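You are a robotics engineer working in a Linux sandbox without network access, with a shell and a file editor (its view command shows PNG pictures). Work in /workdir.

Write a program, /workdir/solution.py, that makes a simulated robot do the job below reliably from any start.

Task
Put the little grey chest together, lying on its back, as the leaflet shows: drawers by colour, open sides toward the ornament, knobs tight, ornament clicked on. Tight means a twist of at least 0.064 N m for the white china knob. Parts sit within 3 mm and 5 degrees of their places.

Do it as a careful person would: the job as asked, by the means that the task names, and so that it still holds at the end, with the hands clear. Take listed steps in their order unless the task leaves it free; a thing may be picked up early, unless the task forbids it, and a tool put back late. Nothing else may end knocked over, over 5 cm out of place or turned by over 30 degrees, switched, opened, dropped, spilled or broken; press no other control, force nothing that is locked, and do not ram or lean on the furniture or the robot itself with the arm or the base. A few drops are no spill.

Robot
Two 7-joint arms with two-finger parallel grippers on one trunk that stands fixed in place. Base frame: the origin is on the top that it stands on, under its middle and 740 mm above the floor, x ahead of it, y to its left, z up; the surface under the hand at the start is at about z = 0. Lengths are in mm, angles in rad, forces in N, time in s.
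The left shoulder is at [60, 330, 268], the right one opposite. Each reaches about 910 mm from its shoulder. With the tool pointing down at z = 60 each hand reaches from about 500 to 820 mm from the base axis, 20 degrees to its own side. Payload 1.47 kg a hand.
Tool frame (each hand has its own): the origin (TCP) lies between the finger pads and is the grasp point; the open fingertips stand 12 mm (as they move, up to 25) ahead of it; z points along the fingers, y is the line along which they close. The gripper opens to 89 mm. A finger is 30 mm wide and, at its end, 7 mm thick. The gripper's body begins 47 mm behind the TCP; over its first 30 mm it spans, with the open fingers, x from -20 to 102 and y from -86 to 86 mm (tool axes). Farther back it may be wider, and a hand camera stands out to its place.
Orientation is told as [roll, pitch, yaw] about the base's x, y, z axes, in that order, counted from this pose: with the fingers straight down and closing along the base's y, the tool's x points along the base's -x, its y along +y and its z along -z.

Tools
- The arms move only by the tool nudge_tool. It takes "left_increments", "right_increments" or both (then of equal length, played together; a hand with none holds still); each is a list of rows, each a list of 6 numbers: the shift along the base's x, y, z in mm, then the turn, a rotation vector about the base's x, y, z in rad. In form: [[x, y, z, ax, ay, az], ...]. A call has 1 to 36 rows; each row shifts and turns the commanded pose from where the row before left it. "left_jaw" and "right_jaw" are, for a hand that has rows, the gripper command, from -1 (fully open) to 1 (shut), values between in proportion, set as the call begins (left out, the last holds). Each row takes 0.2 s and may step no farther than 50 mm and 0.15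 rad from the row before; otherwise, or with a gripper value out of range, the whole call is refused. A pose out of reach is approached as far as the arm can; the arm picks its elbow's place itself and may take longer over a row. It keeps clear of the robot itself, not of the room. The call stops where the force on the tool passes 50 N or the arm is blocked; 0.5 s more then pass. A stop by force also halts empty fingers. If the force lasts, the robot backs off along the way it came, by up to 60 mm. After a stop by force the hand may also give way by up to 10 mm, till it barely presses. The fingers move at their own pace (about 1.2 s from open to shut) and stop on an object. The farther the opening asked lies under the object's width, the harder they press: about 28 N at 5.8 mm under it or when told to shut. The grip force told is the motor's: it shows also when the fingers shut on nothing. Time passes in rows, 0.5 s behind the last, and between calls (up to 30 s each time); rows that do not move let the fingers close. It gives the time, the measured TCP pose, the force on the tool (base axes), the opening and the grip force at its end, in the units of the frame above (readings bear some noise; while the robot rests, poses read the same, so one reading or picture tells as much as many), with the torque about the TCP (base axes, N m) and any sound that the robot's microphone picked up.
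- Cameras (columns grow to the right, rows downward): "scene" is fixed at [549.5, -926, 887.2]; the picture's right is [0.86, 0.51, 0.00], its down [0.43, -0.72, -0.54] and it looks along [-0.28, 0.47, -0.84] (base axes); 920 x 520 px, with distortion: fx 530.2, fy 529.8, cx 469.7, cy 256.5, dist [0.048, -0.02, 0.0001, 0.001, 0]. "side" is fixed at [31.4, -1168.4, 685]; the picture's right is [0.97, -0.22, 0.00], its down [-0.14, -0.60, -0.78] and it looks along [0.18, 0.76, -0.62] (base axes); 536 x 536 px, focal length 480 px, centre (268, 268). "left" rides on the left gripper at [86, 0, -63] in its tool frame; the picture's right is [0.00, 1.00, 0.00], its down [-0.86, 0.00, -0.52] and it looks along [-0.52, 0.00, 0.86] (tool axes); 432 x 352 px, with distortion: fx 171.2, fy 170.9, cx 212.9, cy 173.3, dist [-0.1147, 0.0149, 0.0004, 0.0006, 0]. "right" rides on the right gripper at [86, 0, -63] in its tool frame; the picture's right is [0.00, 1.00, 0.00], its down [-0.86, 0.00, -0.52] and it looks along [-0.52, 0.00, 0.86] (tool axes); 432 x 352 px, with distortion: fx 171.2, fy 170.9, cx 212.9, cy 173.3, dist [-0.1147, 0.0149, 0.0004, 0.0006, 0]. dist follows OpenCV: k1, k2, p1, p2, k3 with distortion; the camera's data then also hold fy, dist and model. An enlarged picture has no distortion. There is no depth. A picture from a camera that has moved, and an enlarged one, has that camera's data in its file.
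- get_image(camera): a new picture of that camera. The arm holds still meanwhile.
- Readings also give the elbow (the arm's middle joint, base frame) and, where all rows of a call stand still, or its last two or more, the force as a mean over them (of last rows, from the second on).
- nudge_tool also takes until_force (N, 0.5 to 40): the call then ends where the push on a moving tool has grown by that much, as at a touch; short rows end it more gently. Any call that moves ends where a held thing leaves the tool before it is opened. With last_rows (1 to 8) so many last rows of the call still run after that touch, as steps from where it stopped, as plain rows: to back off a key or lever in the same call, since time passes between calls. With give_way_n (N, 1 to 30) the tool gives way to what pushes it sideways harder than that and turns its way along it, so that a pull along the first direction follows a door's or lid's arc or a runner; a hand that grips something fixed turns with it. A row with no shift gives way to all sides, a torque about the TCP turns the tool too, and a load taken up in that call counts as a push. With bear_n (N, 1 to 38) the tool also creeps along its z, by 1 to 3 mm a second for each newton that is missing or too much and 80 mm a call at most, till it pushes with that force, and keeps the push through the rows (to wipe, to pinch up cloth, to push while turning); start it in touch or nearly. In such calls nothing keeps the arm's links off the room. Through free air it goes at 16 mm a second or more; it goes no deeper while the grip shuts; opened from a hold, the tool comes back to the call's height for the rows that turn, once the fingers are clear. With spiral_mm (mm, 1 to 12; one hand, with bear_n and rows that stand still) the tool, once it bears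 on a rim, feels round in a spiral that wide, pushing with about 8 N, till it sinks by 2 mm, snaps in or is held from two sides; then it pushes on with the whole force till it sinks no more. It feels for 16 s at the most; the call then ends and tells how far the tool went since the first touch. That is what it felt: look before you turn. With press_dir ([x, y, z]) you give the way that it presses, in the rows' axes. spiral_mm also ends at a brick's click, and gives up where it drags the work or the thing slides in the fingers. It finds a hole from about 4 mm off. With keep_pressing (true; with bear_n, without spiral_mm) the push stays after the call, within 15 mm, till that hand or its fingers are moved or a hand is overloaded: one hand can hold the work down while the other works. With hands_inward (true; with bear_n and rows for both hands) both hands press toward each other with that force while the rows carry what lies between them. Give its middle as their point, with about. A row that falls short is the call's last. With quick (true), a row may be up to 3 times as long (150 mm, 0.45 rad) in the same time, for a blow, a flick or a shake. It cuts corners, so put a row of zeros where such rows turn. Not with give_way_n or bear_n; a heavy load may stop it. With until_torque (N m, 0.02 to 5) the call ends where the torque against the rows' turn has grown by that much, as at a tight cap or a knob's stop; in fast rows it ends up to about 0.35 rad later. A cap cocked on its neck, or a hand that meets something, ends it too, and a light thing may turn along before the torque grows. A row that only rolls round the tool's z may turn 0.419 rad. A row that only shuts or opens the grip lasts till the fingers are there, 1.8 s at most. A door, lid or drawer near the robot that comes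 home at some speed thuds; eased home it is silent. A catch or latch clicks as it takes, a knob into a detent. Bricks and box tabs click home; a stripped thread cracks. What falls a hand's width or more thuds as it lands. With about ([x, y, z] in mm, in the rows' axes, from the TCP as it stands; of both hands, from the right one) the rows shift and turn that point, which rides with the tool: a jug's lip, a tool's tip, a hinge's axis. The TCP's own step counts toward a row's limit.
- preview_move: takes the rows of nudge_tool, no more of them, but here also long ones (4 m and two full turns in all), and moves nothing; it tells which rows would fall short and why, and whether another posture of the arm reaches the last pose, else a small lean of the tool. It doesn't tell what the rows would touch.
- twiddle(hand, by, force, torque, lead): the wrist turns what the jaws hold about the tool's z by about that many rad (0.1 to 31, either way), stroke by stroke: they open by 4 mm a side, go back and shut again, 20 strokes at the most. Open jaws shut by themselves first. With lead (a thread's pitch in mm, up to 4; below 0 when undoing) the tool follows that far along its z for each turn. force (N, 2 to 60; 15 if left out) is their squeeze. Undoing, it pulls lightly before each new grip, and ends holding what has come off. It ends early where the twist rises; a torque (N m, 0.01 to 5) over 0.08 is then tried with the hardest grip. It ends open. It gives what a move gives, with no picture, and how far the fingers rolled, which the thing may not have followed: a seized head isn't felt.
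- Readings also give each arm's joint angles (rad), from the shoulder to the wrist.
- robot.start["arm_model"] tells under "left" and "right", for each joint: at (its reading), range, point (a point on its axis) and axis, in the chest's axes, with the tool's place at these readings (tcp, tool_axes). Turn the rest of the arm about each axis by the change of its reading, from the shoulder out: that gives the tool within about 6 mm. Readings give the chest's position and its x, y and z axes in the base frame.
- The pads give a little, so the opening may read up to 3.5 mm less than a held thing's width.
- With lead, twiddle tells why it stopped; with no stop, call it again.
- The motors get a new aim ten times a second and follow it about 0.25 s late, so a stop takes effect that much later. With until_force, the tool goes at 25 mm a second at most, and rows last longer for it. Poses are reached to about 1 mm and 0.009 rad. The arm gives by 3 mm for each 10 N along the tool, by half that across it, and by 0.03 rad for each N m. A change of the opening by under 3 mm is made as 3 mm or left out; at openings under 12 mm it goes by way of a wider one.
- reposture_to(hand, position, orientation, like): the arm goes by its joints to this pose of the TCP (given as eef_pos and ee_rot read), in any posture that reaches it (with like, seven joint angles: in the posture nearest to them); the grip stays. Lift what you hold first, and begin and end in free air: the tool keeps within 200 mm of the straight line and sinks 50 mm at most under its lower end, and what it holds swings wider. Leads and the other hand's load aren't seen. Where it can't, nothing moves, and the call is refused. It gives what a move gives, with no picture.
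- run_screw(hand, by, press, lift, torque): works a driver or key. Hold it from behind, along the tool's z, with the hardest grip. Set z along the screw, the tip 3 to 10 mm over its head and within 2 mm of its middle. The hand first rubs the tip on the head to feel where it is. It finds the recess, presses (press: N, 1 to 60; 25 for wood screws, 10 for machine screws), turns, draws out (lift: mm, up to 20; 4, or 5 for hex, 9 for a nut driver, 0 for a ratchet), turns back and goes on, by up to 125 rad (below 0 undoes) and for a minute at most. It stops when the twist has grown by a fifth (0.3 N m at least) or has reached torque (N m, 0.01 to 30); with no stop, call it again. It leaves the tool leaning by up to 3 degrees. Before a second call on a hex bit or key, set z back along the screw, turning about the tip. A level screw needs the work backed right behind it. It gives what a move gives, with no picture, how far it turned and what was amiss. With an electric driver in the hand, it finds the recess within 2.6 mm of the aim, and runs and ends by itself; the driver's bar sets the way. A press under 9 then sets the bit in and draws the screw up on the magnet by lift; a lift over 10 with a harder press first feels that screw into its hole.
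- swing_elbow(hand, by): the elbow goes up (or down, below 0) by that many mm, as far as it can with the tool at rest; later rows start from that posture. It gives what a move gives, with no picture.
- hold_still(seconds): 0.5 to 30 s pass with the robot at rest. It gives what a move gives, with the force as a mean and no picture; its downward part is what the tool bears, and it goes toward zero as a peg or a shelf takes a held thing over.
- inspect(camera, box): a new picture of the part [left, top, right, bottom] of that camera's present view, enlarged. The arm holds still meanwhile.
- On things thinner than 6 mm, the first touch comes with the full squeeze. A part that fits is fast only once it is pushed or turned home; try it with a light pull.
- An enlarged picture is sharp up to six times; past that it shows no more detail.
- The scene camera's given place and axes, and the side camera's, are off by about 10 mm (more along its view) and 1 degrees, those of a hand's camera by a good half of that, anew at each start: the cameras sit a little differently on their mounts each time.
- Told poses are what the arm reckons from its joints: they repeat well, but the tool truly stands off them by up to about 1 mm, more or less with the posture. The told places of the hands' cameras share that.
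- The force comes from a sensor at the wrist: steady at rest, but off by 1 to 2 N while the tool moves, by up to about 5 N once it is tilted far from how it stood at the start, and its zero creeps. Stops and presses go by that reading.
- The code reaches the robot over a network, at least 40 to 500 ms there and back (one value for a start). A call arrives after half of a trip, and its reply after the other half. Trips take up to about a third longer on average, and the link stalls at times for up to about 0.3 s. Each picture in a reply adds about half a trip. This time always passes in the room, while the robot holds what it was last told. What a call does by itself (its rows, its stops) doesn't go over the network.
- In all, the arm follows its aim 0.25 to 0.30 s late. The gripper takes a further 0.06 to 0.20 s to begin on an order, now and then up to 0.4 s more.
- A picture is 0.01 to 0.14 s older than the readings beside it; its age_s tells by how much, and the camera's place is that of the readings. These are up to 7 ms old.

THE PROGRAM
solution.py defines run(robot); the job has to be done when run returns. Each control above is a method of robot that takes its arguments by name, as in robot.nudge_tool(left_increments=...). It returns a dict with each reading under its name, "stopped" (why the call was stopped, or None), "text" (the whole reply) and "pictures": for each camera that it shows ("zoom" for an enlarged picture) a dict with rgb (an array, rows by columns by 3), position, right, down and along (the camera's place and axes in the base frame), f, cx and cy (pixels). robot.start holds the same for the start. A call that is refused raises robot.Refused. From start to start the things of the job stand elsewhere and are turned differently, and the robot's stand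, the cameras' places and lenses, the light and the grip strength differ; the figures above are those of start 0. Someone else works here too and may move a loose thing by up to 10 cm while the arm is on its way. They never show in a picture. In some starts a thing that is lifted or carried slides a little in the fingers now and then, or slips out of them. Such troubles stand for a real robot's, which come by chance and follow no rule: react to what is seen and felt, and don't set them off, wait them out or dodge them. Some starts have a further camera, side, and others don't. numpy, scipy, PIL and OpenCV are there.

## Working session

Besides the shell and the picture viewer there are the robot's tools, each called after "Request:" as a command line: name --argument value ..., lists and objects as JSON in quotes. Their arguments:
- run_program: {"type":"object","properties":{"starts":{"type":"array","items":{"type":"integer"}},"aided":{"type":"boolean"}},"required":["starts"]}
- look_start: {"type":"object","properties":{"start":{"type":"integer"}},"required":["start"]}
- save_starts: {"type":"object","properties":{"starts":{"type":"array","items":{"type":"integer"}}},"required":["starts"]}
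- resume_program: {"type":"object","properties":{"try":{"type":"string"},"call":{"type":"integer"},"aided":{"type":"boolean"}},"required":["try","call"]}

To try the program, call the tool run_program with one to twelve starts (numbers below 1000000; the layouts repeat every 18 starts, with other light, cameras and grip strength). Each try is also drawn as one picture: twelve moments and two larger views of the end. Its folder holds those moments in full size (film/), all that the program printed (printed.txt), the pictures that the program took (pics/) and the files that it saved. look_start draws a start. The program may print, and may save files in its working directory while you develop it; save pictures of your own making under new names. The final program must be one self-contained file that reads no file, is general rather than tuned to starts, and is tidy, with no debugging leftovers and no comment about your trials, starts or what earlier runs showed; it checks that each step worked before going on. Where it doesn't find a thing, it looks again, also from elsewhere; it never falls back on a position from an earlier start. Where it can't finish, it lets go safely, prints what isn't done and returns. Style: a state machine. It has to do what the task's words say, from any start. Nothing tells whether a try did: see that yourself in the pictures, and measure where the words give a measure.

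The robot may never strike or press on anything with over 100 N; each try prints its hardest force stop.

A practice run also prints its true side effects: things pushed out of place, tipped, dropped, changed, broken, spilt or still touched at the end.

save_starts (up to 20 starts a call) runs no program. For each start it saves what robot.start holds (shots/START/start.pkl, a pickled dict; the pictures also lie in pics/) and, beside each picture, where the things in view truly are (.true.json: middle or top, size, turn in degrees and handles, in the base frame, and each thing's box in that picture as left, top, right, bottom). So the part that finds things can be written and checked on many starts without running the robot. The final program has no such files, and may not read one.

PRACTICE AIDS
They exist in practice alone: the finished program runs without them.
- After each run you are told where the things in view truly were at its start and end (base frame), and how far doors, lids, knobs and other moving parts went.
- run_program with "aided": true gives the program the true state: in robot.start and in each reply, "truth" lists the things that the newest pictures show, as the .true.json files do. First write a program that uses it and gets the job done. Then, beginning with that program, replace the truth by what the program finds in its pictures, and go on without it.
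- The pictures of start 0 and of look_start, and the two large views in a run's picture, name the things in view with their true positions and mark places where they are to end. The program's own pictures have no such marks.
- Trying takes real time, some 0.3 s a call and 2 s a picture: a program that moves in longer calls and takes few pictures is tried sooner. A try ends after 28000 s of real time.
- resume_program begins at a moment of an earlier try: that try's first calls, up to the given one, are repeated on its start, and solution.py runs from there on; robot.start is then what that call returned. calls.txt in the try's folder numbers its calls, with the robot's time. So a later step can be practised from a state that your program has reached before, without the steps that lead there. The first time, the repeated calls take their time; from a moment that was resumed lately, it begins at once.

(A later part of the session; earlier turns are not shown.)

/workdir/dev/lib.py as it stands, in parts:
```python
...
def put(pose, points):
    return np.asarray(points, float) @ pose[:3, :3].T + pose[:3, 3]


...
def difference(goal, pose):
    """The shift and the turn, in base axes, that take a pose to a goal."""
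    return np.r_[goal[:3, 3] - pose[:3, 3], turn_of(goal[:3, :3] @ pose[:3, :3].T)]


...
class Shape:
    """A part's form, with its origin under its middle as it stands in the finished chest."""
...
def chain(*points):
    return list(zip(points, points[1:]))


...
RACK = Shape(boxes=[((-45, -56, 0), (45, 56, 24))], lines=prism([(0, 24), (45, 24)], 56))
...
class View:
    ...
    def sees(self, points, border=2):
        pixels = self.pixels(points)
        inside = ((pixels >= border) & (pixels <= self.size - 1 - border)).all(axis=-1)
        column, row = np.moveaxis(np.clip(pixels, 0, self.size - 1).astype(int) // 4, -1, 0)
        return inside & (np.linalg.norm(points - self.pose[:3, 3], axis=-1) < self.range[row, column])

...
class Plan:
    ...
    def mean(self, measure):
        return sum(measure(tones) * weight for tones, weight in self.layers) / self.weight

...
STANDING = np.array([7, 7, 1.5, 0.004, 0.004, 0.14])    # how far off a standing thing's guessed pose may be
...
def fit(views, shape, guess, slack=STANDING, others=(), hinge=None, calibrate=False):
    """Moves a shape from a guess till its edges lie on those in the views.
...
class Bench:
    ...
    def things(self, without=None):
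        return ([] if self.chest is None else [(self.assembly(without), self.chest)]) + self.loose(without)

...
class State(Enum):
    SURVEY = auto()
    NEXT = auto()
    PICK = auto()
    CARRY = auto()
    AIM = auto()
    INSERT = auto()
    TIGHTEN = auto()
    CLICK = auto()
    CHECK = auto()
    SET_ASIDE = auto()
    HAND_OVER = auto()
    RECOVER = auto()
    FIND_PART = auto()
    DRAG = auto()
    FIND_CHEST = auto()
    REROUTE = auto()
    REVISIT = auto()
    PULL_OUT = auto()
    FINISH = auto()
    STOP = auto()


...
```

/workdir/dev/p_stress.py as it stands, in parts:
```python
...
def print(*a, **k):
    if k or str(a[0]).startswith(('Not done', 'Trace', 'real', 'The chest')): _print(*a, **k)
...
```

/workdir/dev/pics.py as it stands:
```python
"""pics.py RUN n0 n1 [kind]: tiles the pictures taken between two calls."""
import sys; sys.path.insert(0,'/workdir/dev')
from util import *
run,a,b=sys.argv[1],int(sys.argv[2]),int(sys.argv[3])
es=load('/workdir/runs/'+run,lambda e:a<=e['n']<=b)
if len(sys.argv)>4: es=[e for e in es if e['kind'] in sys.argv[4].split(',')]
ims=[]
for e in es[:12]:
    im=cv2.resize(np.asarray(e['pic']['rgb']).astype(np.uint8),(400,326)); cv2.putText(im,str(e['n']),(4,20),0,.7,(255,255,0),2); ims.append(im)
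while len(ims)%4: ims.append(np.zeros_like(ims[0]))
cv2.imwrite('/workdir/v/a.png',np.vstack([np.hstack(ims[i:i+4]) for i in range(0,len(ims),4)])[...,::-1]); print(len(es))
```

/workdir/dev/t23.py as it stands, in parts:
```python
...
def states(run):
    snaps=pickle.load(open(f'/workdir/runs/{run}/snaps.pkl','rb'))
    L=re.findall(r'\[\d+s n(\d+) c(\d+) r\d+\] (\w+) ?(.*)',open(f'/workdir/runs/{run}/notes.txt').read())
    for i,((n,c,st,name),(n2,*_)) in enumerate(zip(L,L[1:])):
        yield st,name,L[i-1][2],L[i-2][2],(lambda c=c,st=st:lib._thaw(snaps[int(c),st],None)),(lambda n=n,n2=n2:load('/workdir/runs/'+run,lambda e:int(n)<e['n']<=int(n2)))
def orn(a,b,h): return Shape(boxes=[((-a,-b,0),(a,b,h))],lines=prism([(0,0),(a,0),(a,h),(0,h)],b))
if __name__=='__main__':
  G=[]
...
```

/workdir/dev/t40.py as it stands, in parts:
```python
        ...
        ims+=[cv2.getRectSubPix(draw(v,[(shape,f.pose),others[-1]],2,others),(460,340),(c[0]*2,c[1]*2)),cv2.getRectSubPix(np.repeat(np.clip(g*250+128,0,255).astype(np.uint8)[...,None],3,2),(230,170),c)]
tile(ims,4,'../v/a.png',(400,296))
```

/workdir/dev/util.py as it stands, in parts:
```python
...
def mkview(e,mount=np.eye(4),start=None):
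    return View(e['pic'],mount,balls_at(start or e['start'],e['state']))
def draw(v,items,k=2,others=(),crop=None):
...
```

View /workdir/v/a.png

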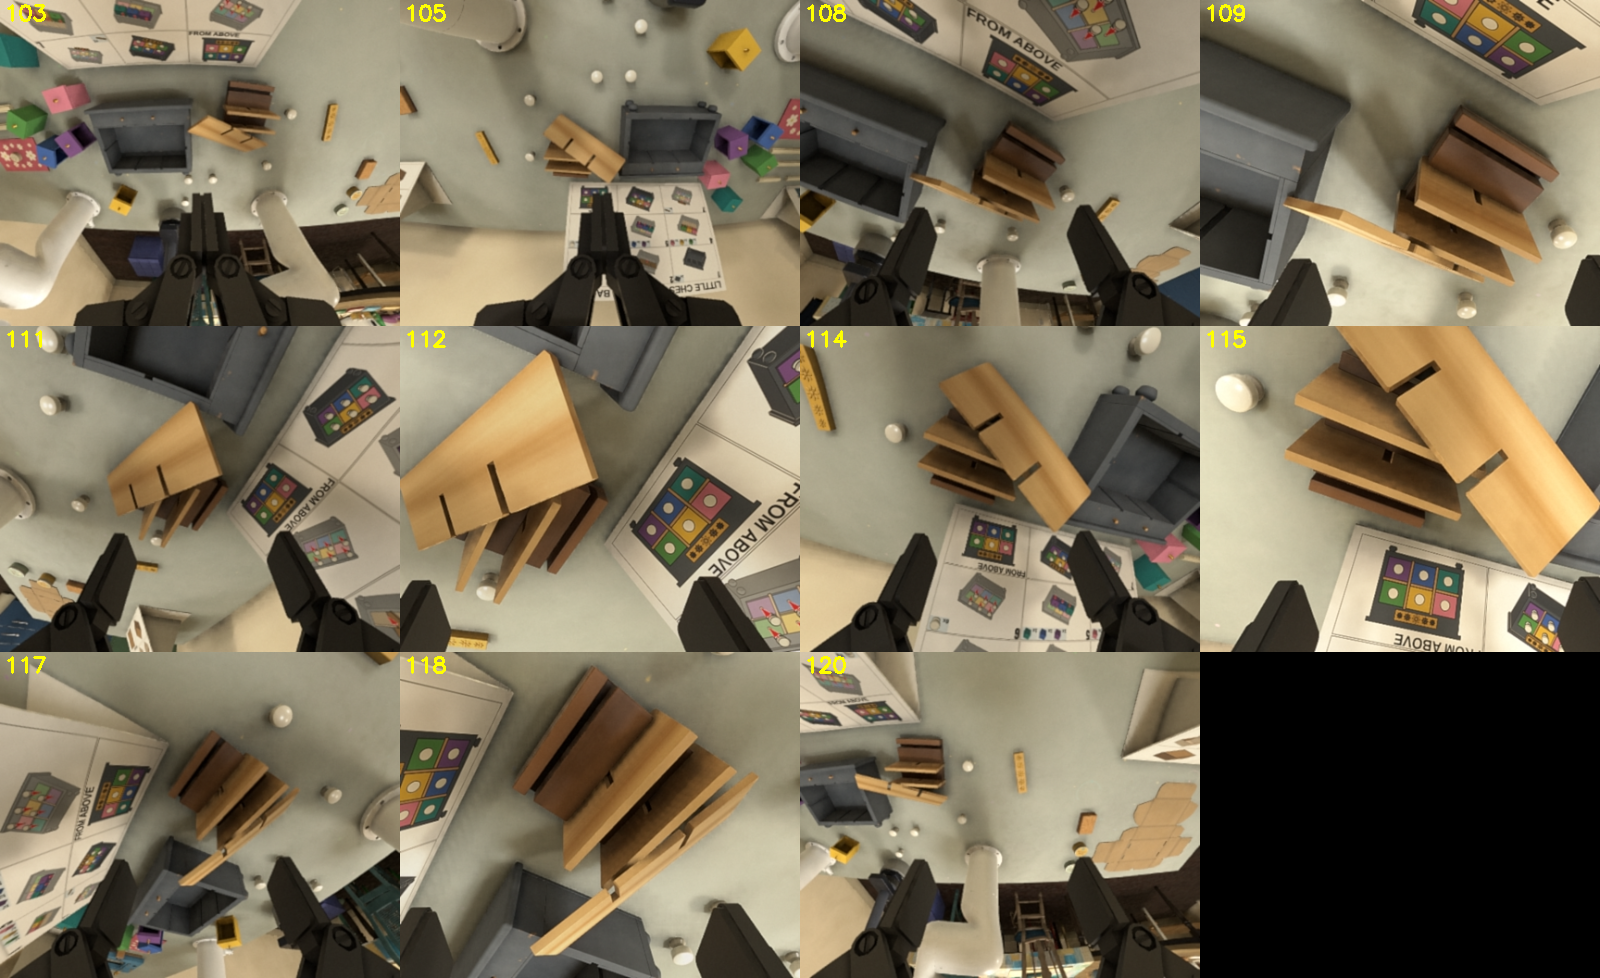

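```bash
cd /workdir && cat dev/calls.py | head -20; python dev/calls.py 025_start2 524 556 | cut -c1-200; python dev/pics.py 025_start2 505 550
```

```text
import sys,json,numpy as np
np.set_printoptions(suppress=True,linewidth=200,precision=3)
run,a,b=sys.argv[1],int(sys.argv[2]),int(sys.argv[3])
for l in open(f'/workdir/runs/{run}/log.jsonl'):
    d=json.loads(l); r=d['reply']; k=d['kw']
    if not a<=d['n']<=b: continue
    h=k.get('hand') or ('left' if 'left_increments' in k else 'right')
    s=f"{d['n']} {d['name'][:7]} {h[0]} "
    if d['name']=='reposture_to': s+=f"to {np.round(k['position'])} like {np.round(k['like'],2)} "
    elif h+'_increments' in k: R=np.array(k[h+'_increments']); s+=f"{len(R)}r {R.sum(0)[:3].round(2)}{(R.sum(0)[3:]*1e3).round().astype(int)} "+' '.join(f'{x}={round(v,2) if isinstance(v,float) else v}' for x,v in k.items() if 'incr' not in x)+' '
    else: s+=str(k)+' '
    if 'refused' in r: s+='REFUSED '+r['refused']
    if h+'_eef_pos' in r and d['name']!='preview_move':
        s+=f"-> t{r['clock']} {r[h+'_eef_pos']} {r[h+'_ee_rot']} F{r[h+'_force']} T{r[h+'_ft_torque']} w{r[h+'_width']}"
        if len(sys.argv)>4: s+=f" q{np.round(r[h+'_joint angles'],2)}"
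        extra=[x for x in r['text'].split('\n') if not x.startswith(('left_','right_','clock','chest','truth'))]
        s+=' '+' | '.join(extra)[:260]
    elif d['name']=='preview_move': s+=r['text'][:200]
    print(s)
524 inspect r {'camera': 'left', 'box': [128, 105, 283, 231]} 
525 nudge_t l 1r [0. 0. 0.][0 0 0] left_jaw=-0.85 -> t1119.3 [464.1, 77.9, 137.7] [0.004, 0.002, 1.133] F[-0.5, 0.1, -0.7] T[-0.02, -0.05, 0.0] w82.0 left joints allow a turn about the tool's z of: [1
526 repostu l to [493. 140. 240.] like [ 0.42  0.   -0.01  2.    0.    1.14 -1.6 ] -> t1120.5 [493.5, 140.6, 240.4] [0.0, 0.002, 1.133] F[-0.7, 0.1, -0.3] T[-0.02, -0.08, -0.01] w82.0 stops so far: 1,
527 preview l 2r [  -0.22   -0.13 -219.66][ 0  0 -1]  every row is in reach
528 nudge_t l 4r [ -0.22  -0.13 -94.66][ 0  0 -1]  -> t1121.9 [492.6, 140.4, 145.7] [0.002, 0.002, 1.124] F[-0.7, 0.1, -0.4] T[-0.02, -0.09, -0.01] w82.0 left joints allow a turn about the tool's z of
529 nudge_t l 5r [  0.14  -0.05 -40.08][ 0 -1  1] until_force=15 -> t1124.2 [492.3, 140.2, 104.5] [0.0, 0.002, 1.124] F[-0.7, 0.0, -0.4] T[-0.01, -0.09, 0.0] w82.0 left joints allow a turn about the t
530 get_ima r {'camera': 'left'} 
531 inspect r {'camera': 'left', 'box': [106, 40, 298, 197]} 
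532 nudge_t l 5r [ -0.28  -0.26 -52.6 ][0 0 1] until_force=15 -> t1127.3 [492.4, 140.3, 52.7] [0.002, 0.002, 1.124] F[-0.8, 0.3, -1.1] T[-0.05, -0.1, 0.0] w82.0 left joints allow a turn about the tool
533 nudge_t l 9r [  0.01  -0.13 -32.08][ 0 -1  1] until_force=6 -> t1129.8 [491.3, 139.7, 26.6] [-0.003, 0.0, 1.122] F[-1.2, 0.5, -0.4] T[-0.05, -0.05, -0.01] w82.4 left joints allow a turn about the 
534 nudge_t r 1r [0. 0. 0.][0 0 0] right_jaw=-0.85 -> t1132.7 [-273.4, -703.1, 329.8] [0.005, 0.002, 0.841] F[0.6, 0.6, -0.3] T[-0.09, 0.09, 0.0] w82.0 right joints allow a turn about the tool's z of:
535 nudge_t l 6r [ 0.   0.  78.9][0 0 0]  -> t1134.7 [491.9, 140.0, 105.6] [-0.004, 0.0, 1.131] F[-0.6, 0.0, -1.0] T[0.0, -0.07, -0.01] w82.0 left joints allow a turn about the tool's z of: [1.396, -4
536 nudge_t l 6r [  1.42   0.45 134.46][0 0 0]  -> t1136.5 [492.5, 140.2, 239.5] [-0.002, 0.0, 1.131] F[-0.4, 0.4, -0.7] T[-0.06, -0.03, -0.01] w82.0 left joints allow a turn about the tool's z of: [1
537 repostu l to [298. 658. 299.] like [-0.95 -0.25  0.01  2.1   0.    1.29 -0.8 ] -> t1139.7 [298.5, 657.0, 299.4] [0.0, 0.0, -2.997] F[-0.8, -0.1, -0.6] T[0.02, -0.09, -0.01] w82.0 stops so far: 1, 
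538 repostu l to [-160.  576.  340.] like [-2.3  -0.5   0.    2.19  0.    1.45  0.  ] -> t1142.7 [-160.0, 576.7, 339.6] [-0.004, -0.004, -0.845] F[-0.5, 0.0, -0.7] T[-0.01, -0.04, 0.0] w82.0 stops so 
539 repostu l to [-273.  703.  330.] like [-2.3   0.07 -0.    1.66  0.    1.41  0.  ] -> t1145.0 [-272.6, 702.6, 330.3] [0.002, 0.002, -0.843] F[-0.8, -0.1, -0.8] T[0.03, -0.09, -0.01] w82.0 stops so 
540 repostu r to [ 366. -610.  346.] like [-0.62 -0.21 -0.13  1.93  0.01  1.43  1.41] -> t1148.3 [366.3, -610.6, 346.3] [-0.003, -0.035, 0.982] F[0.4, 0.2, 0.0] T[-0.04, 0.06, 0.0] w82.0 stops so far:
541 repostu r to [283. -87. 340.] like [ 0.83 -0.5  -0.    2.19  0.    1.45  2.84] -> t1151.5 [283.1, -86.9, 340.2] [-0.002, 0.0, 1.122] F[0.4, 0.5, 0.0] T[-0.07, 0.07, -0.01] w82.0 stops so far: 1, t
542 repostu r to [492. 140. 240.] like [0.83 0.61 0.   1.15 0.   1.38 2.84] -> t1153.7 [492.1, 140.4, 240.3] [-0.002, 0.0, 1.122] F[0.5, 0.6, 0.0] T[-0.1, 0.07, -0.01] w82.0 stops so far: 1, the harde
543 preview r 2r [   0.13   -0.17 -219.62][0 0 1]  every row is in reach
544 nudge_t r 4r [  0.13  -0.17 -94.62][0 0 1]  -> t1155.2 [492.6, 139.9, 146.0] [-0.002, 0.0, 1.131] F[0.3, 0.7, 0.5] T[-0.1, 0.05, -0.01] w82.0 right joints allow a turn about the tool's z of: [0.34
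545 nudge_t r 5r [ -0.07   0.03 -40.2 ][ 0  0 -1] until_force=15 -> t1157.4 [491.9, 140.1, 104.7] [-0.002, 0.002, 1.131] F[0.6, 0.6, -0.1] T[-0.09, 0.1, 0.0] w82.0 right joints allow a turn about the 
546 get_ima r {'camera': 'right'} 
547 inspect r {'camera': 'right', 'box': [114, 33, 303, 187]} 
548 nudge_t r 5r [  1.27   0.84 -52.68][1 0 1] until_force=15 -> t1160.6 [494.0, 141.1, 52.7] [-0.002, 0.002, 1.131] F[0.6, 0.6, 0.2] T[-0.09, 0.08, 0.0] w82.0 right joints allow a turn about the tool
549 nudge_t r 9r [ -0.21  -0.09 -32.08][1 0 0] until_force=6 -> t1163.3 [492.7, 142.2, 23.0] [-0.007, -0.002, 1.131] F[-1.5, 0.0, 2.6] T[-0.05, -0.02, -0.02] w82.4 right joints allow a turn about the 
550 nudge_t l 1r [0. 0. 0.][0 0 0] left_jaw=-0.85 -> t1165.2 [-272.6, 702.6, 330.3] [0.002, 0.002, -0.843] F[-0.7, -0.1, -0.6] T[0.0, -0.09, 0.0] w82.0 left joints allow a turn about the tool's z of: 
551 nudge_t r 6r [ 0.   0.  82.5][0 0 0]  -> t1167.1 [493.7, 140.6, 105.2] [0.0, 0.003, 1.131] F[0.5, 0.5, -0.4] T[-0.07, 0.08, 0.0] w82.0 right joints allow a turn about the tool's z of: [0.349, -6.2
552 nudge_t r 6r [ -0.68  -1.57 134.62][0 0 0]  -> t1168.9 [492.9, 139.1, 239.5] [0.0, 0.003, 1.129] F[0.5, 0.3, -0.3] T[-0.04, 0.07, 0.0] w82.0 right joints allow a turn about the tool's z of: [0.175
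553 repostu r to [284. -87. 340.] like [ 0.82 -0.5   0.01  2.19  0.    1.46  2.83] -> t1171.0 [282.8, -87.3, 340.7] [-0.002, 0.002, 1.129] F[0.6, 0.6, 0.3] T[-0.1, 0.09, -0.02] w82.0 stops so far: 1, 
554 repostu r to [ 367. -608.  348.] like [-0.75 -0.22  0.01  1.93  0.    1.43  1.42] -> t1173.5 [366.1, -608.9, 347.7] [0.002, -0.002, 0.991] F[0.7, 0.8, 0.0] T[-0.13, 0.1, 0.0] w82.0 stops so far: 1
555 repostu r to [-273. -703.  330.] like [-2.3   0.07  0.    1.66  0.    1.41  0.  ] -> t1176.8 [-272.6, -703.1, 329.7] [-0.002, 0.0, 0.846] F[0.4, 0.5, 0.3] T[-0.07, 0.05, 0.0] w82.0 stops so far: 1
556 repostu l to [-160.  576.  340.] like [-2.32 -0.5   0.02  2.19  0.01  1.45 -0.01] -> t1179.1 [-160.4, 576.9, 340.2] [0.0, 0.0, -0.843] F[-0.8, 0.5, -1.0] T[-0.08, -0.09, -0.01] w82.0 stops so far:
14
```

View /workdir/v/a.png

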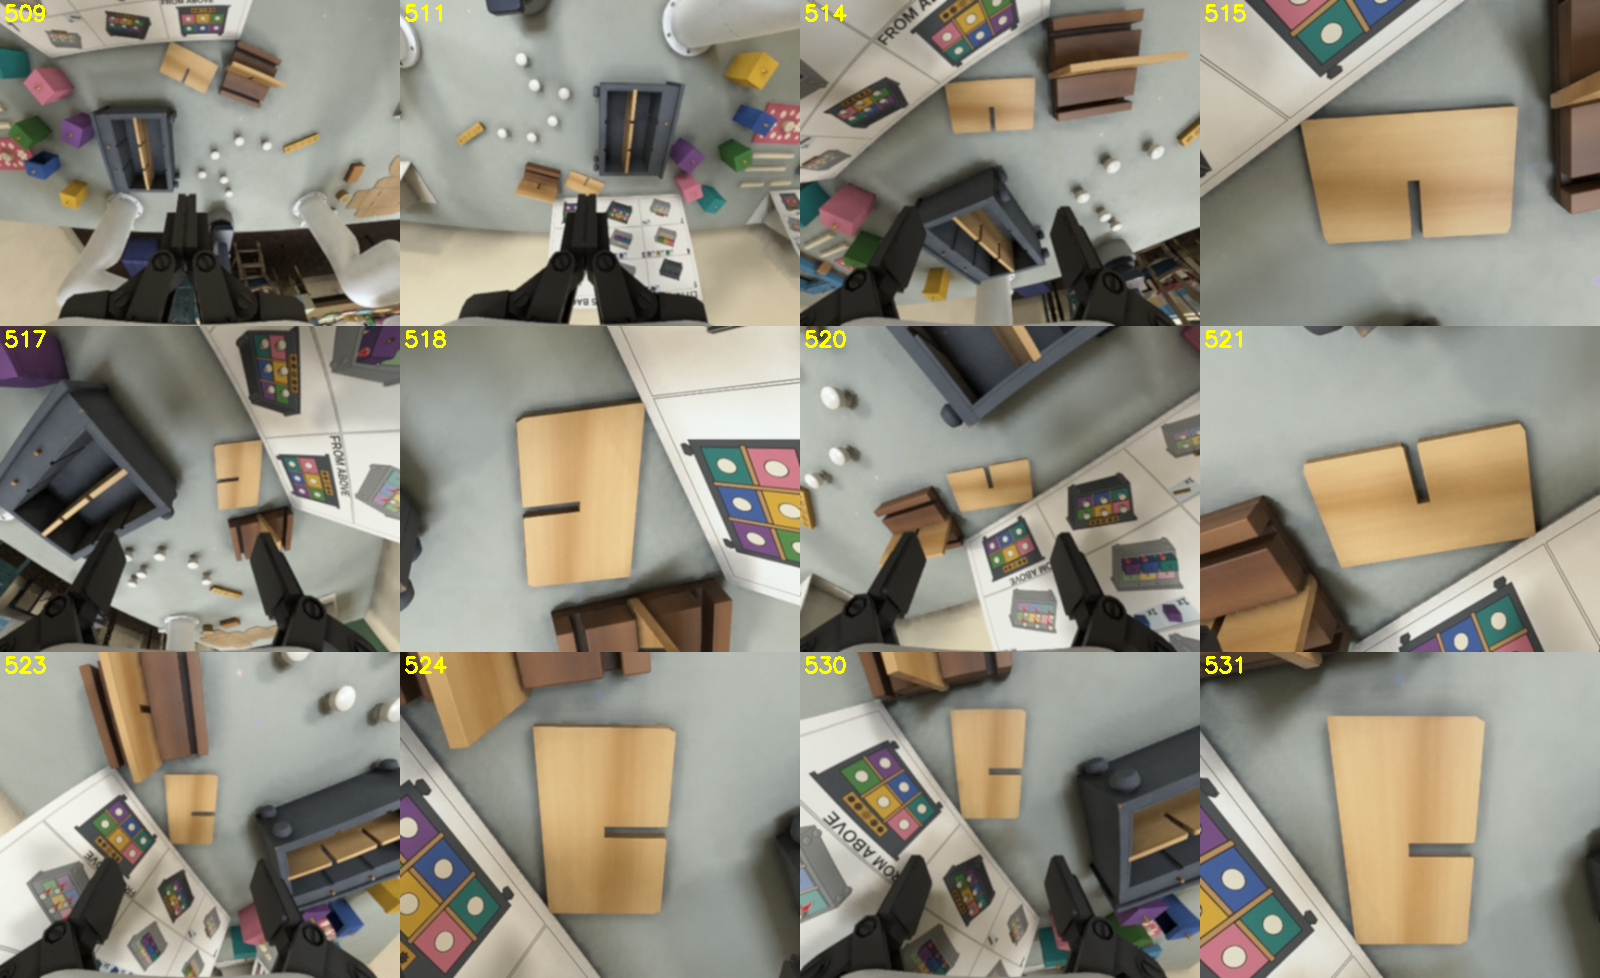

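```bash
cd /workdir/dev && cat > t47.py <<'EOF'
from t23 import *
def rack(L,W,g,H):
    ridges=[(-W,-40-g),(-40+g,-g),(g,40-g),(40+g,W)]
    return Shape(boxes=[((-L,-W,0),(L,W,8))]+[((-L,a,0),(L,b,H)) for a,b in ridges],
      lines=[l for a,b in ridges for l in chain((-L,a,H),(L,a,H),(L,b,H),(-L,b,H),(-L,a,H))]+chain((-L,-W,0),(L,-W,0),(L,W,0),(-L,W,0),(-L,-W,0)))
if __name__=='__main__':
  D=[]
  for run,which in [('025_start10',(1,2)),('025_start11',(0,))]:
    k=0
    for st,name,p1,p2,J,es in states(run):
        if st=='FIND_PART' and 'left short' in name:
            if k in which:
                J=J(); es=es(); B=J['bench']; M={a.name:a.mount for a in J['arms']}
                V=[mkview(e,M[e['cam']]) for e in es]
                V=[v for v in V if v.sees(put(B.rack,RACK.middle)[None])[0]]
                D.append((V,B.rack,[t for t in B.things(J['part']) if t[0] is not RACK]))
            k+=1
  def score(p):
    S=rack(*p); out=[]
    for V,pose,oth in D:
        f=fit(V,S,pose,STANDING*[1.5,1.5,.3,1,1,1],oth); f=fit(V,S,f.pose,STANDING*[.4,.4,.1,1,1,.3],oth); out.append((f.support,difference(f.pose,pose)[[0,1,5]].round(2)))
    return out
  p=[45,52,3.5,24]
  for it in range(2):
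    for i,steps in enumerate(([-6,-4,-2,0,2,4,6],[-4,-2,0,2,4],[-.5,0,.5,1],[-4,-2,0,2,4])):
        R=[(np.mean([s for s,_ in score(q)]),q) for q in ([x+d/(1+it*1.0)*(j==i) for j,x in enumerate(p)] for d in steps)]
        print([round(r[0],2) for r in R]); p=max(R)[1]
    print(p,score(p),flush=True)
  V,pose,oth=D[0]; S=rack(*p); f=fit(V,S,pose,STANDING*[1.5,1.5,.3,1,1,1],oth)
  cv2.imwrite('../v/a.png',np.hstack([cv2.resize(draw(v,[(S,f.pose)],3,oth,True),(490,400)) for v in V[2:5]])[...,::-1])
EOF
timeout 550 python t47.py
```

```text
[0.61, 0.61, 0.61, 0.62, 0.61, 0.65, 0.61]
[0.64, 0.65, 0.65, 0.74, 0.69]
[0.66, 0.74, 0.75, 0.69]
[0.63, 0.72, 0.75, 0.73, 0.73]
[49.0, 54.0, 4.0, 24.0] [(0.617971233746169, array([-0.86,  0.27, -0.01])), (0.6576091698813753, array([ 4.02, -1.17, -0.03])), (0.9602535248908267, array([-3.91, -6.83,  0.05]))]
[0.7, 0.7, 0.71, 0.75, 0.77, 0.71, 0.71]
[0.68, 0.71, 0.77, 0.79, 0.73]
[0.79, 0.79, 0.79, 0.75]
[0.79, 0.8, 0.79, 0.78, 0.77]
[50.0, 55.0, 4.0, 23.0] [(0.6870320254326747, array([-0.88, -0.45, -0.01])), (0.7390455823152985, array([ 4.13, -1.88, -0.03])), (0.9726738531572864, array([-3.71, -7.14,  0.05]))]
```

View /workdir/v/a.png

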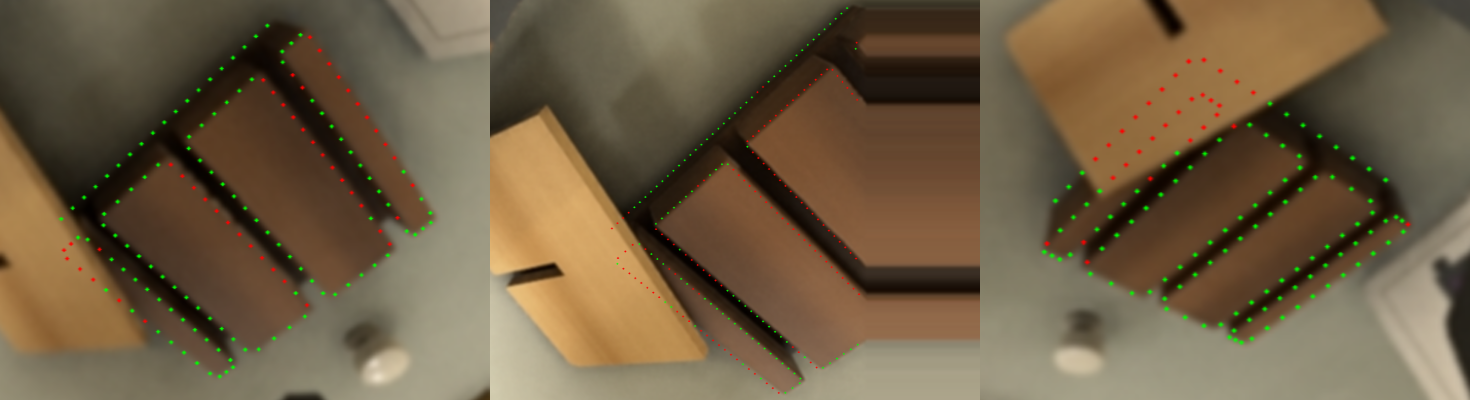

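```bash
cd /workdir; ls; wc -l src/*; cat dev/build.py; cat dev/ed.py
```

```text
dev
pics
runs
shots
solution.py
src
start0
v
    18 src/00_head.py
    94 src/10_geom.py
   192 src/15_shapes.py
   224 src/20_arm.py
   145 src/25_room.py
    57 src/30_view.py
    95 src/32_find.py
   186 src/35_fit.py
    88 src/37_tumbled.py
   158 src/40_bench.py
   210 src/50_plan.py
   132 src/55_crew.py
   525 src/60_job.py
  2124 total
"""build.py dev|lib|final [extra.py ...] [RUN:call:STATE]"""
import sys,glob,pickle,base64
parts=sorted(glob.glob('/workdir/src/*.py'))
mode=sys.argv[1] if len(sys.argv)>1 else 'dev'
txt=''.join(open(p).read() for p in parts)
wrap=open('/workdir/dev/wrap.py').read()
open('/workdir/dev/lib.py','w').write(txt+wrap+'\ndef note(*a):\n    if NOTES: print(*a)\nNOTES=False\n')
for extra in sys.argv[2:]:
    if ':' in extra:
        run,call,state=extra.split(':'); data=pickle.load(open(f'/workdir/runs/{run}/snaps.pkl','rb'))[int(call),state]
        txt+=f'\nRESUME=({call},{state!r},{base64.b64encode(data).decode()!r})\n'
    else: txt+='\n'+open(extra).read()
if mode=='dev': txt+=wrap
elif mode!='lib': txt=''.join(l for l in txt.splitlines(True) if not l.rstrip().endswith('#DEV'))
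compile(txt,'solution.py','exec')
if mode!='lib': open('/workdir/solution.py','w').write(txt)
print(len(txt.splitlines()),'lines')
def sub(p,*pairs):
    p='/workdir/src/'+p; s=open(p).read()
    for a,b in zip(pairs[::2],pairs[1::2]):
        assert s.count(a)==1,(p,a,s.count(a)); s=s.replace(a,b)
    open(p,'w').write(s)
def between(p,a,b,new):
    p='/workdir/src/'+p; s=open(p).read(); i=s.index(a); j=s.index(b,i) if b else len(s)
    open(p,'w').write(s[:i]+new+s[j:])
```

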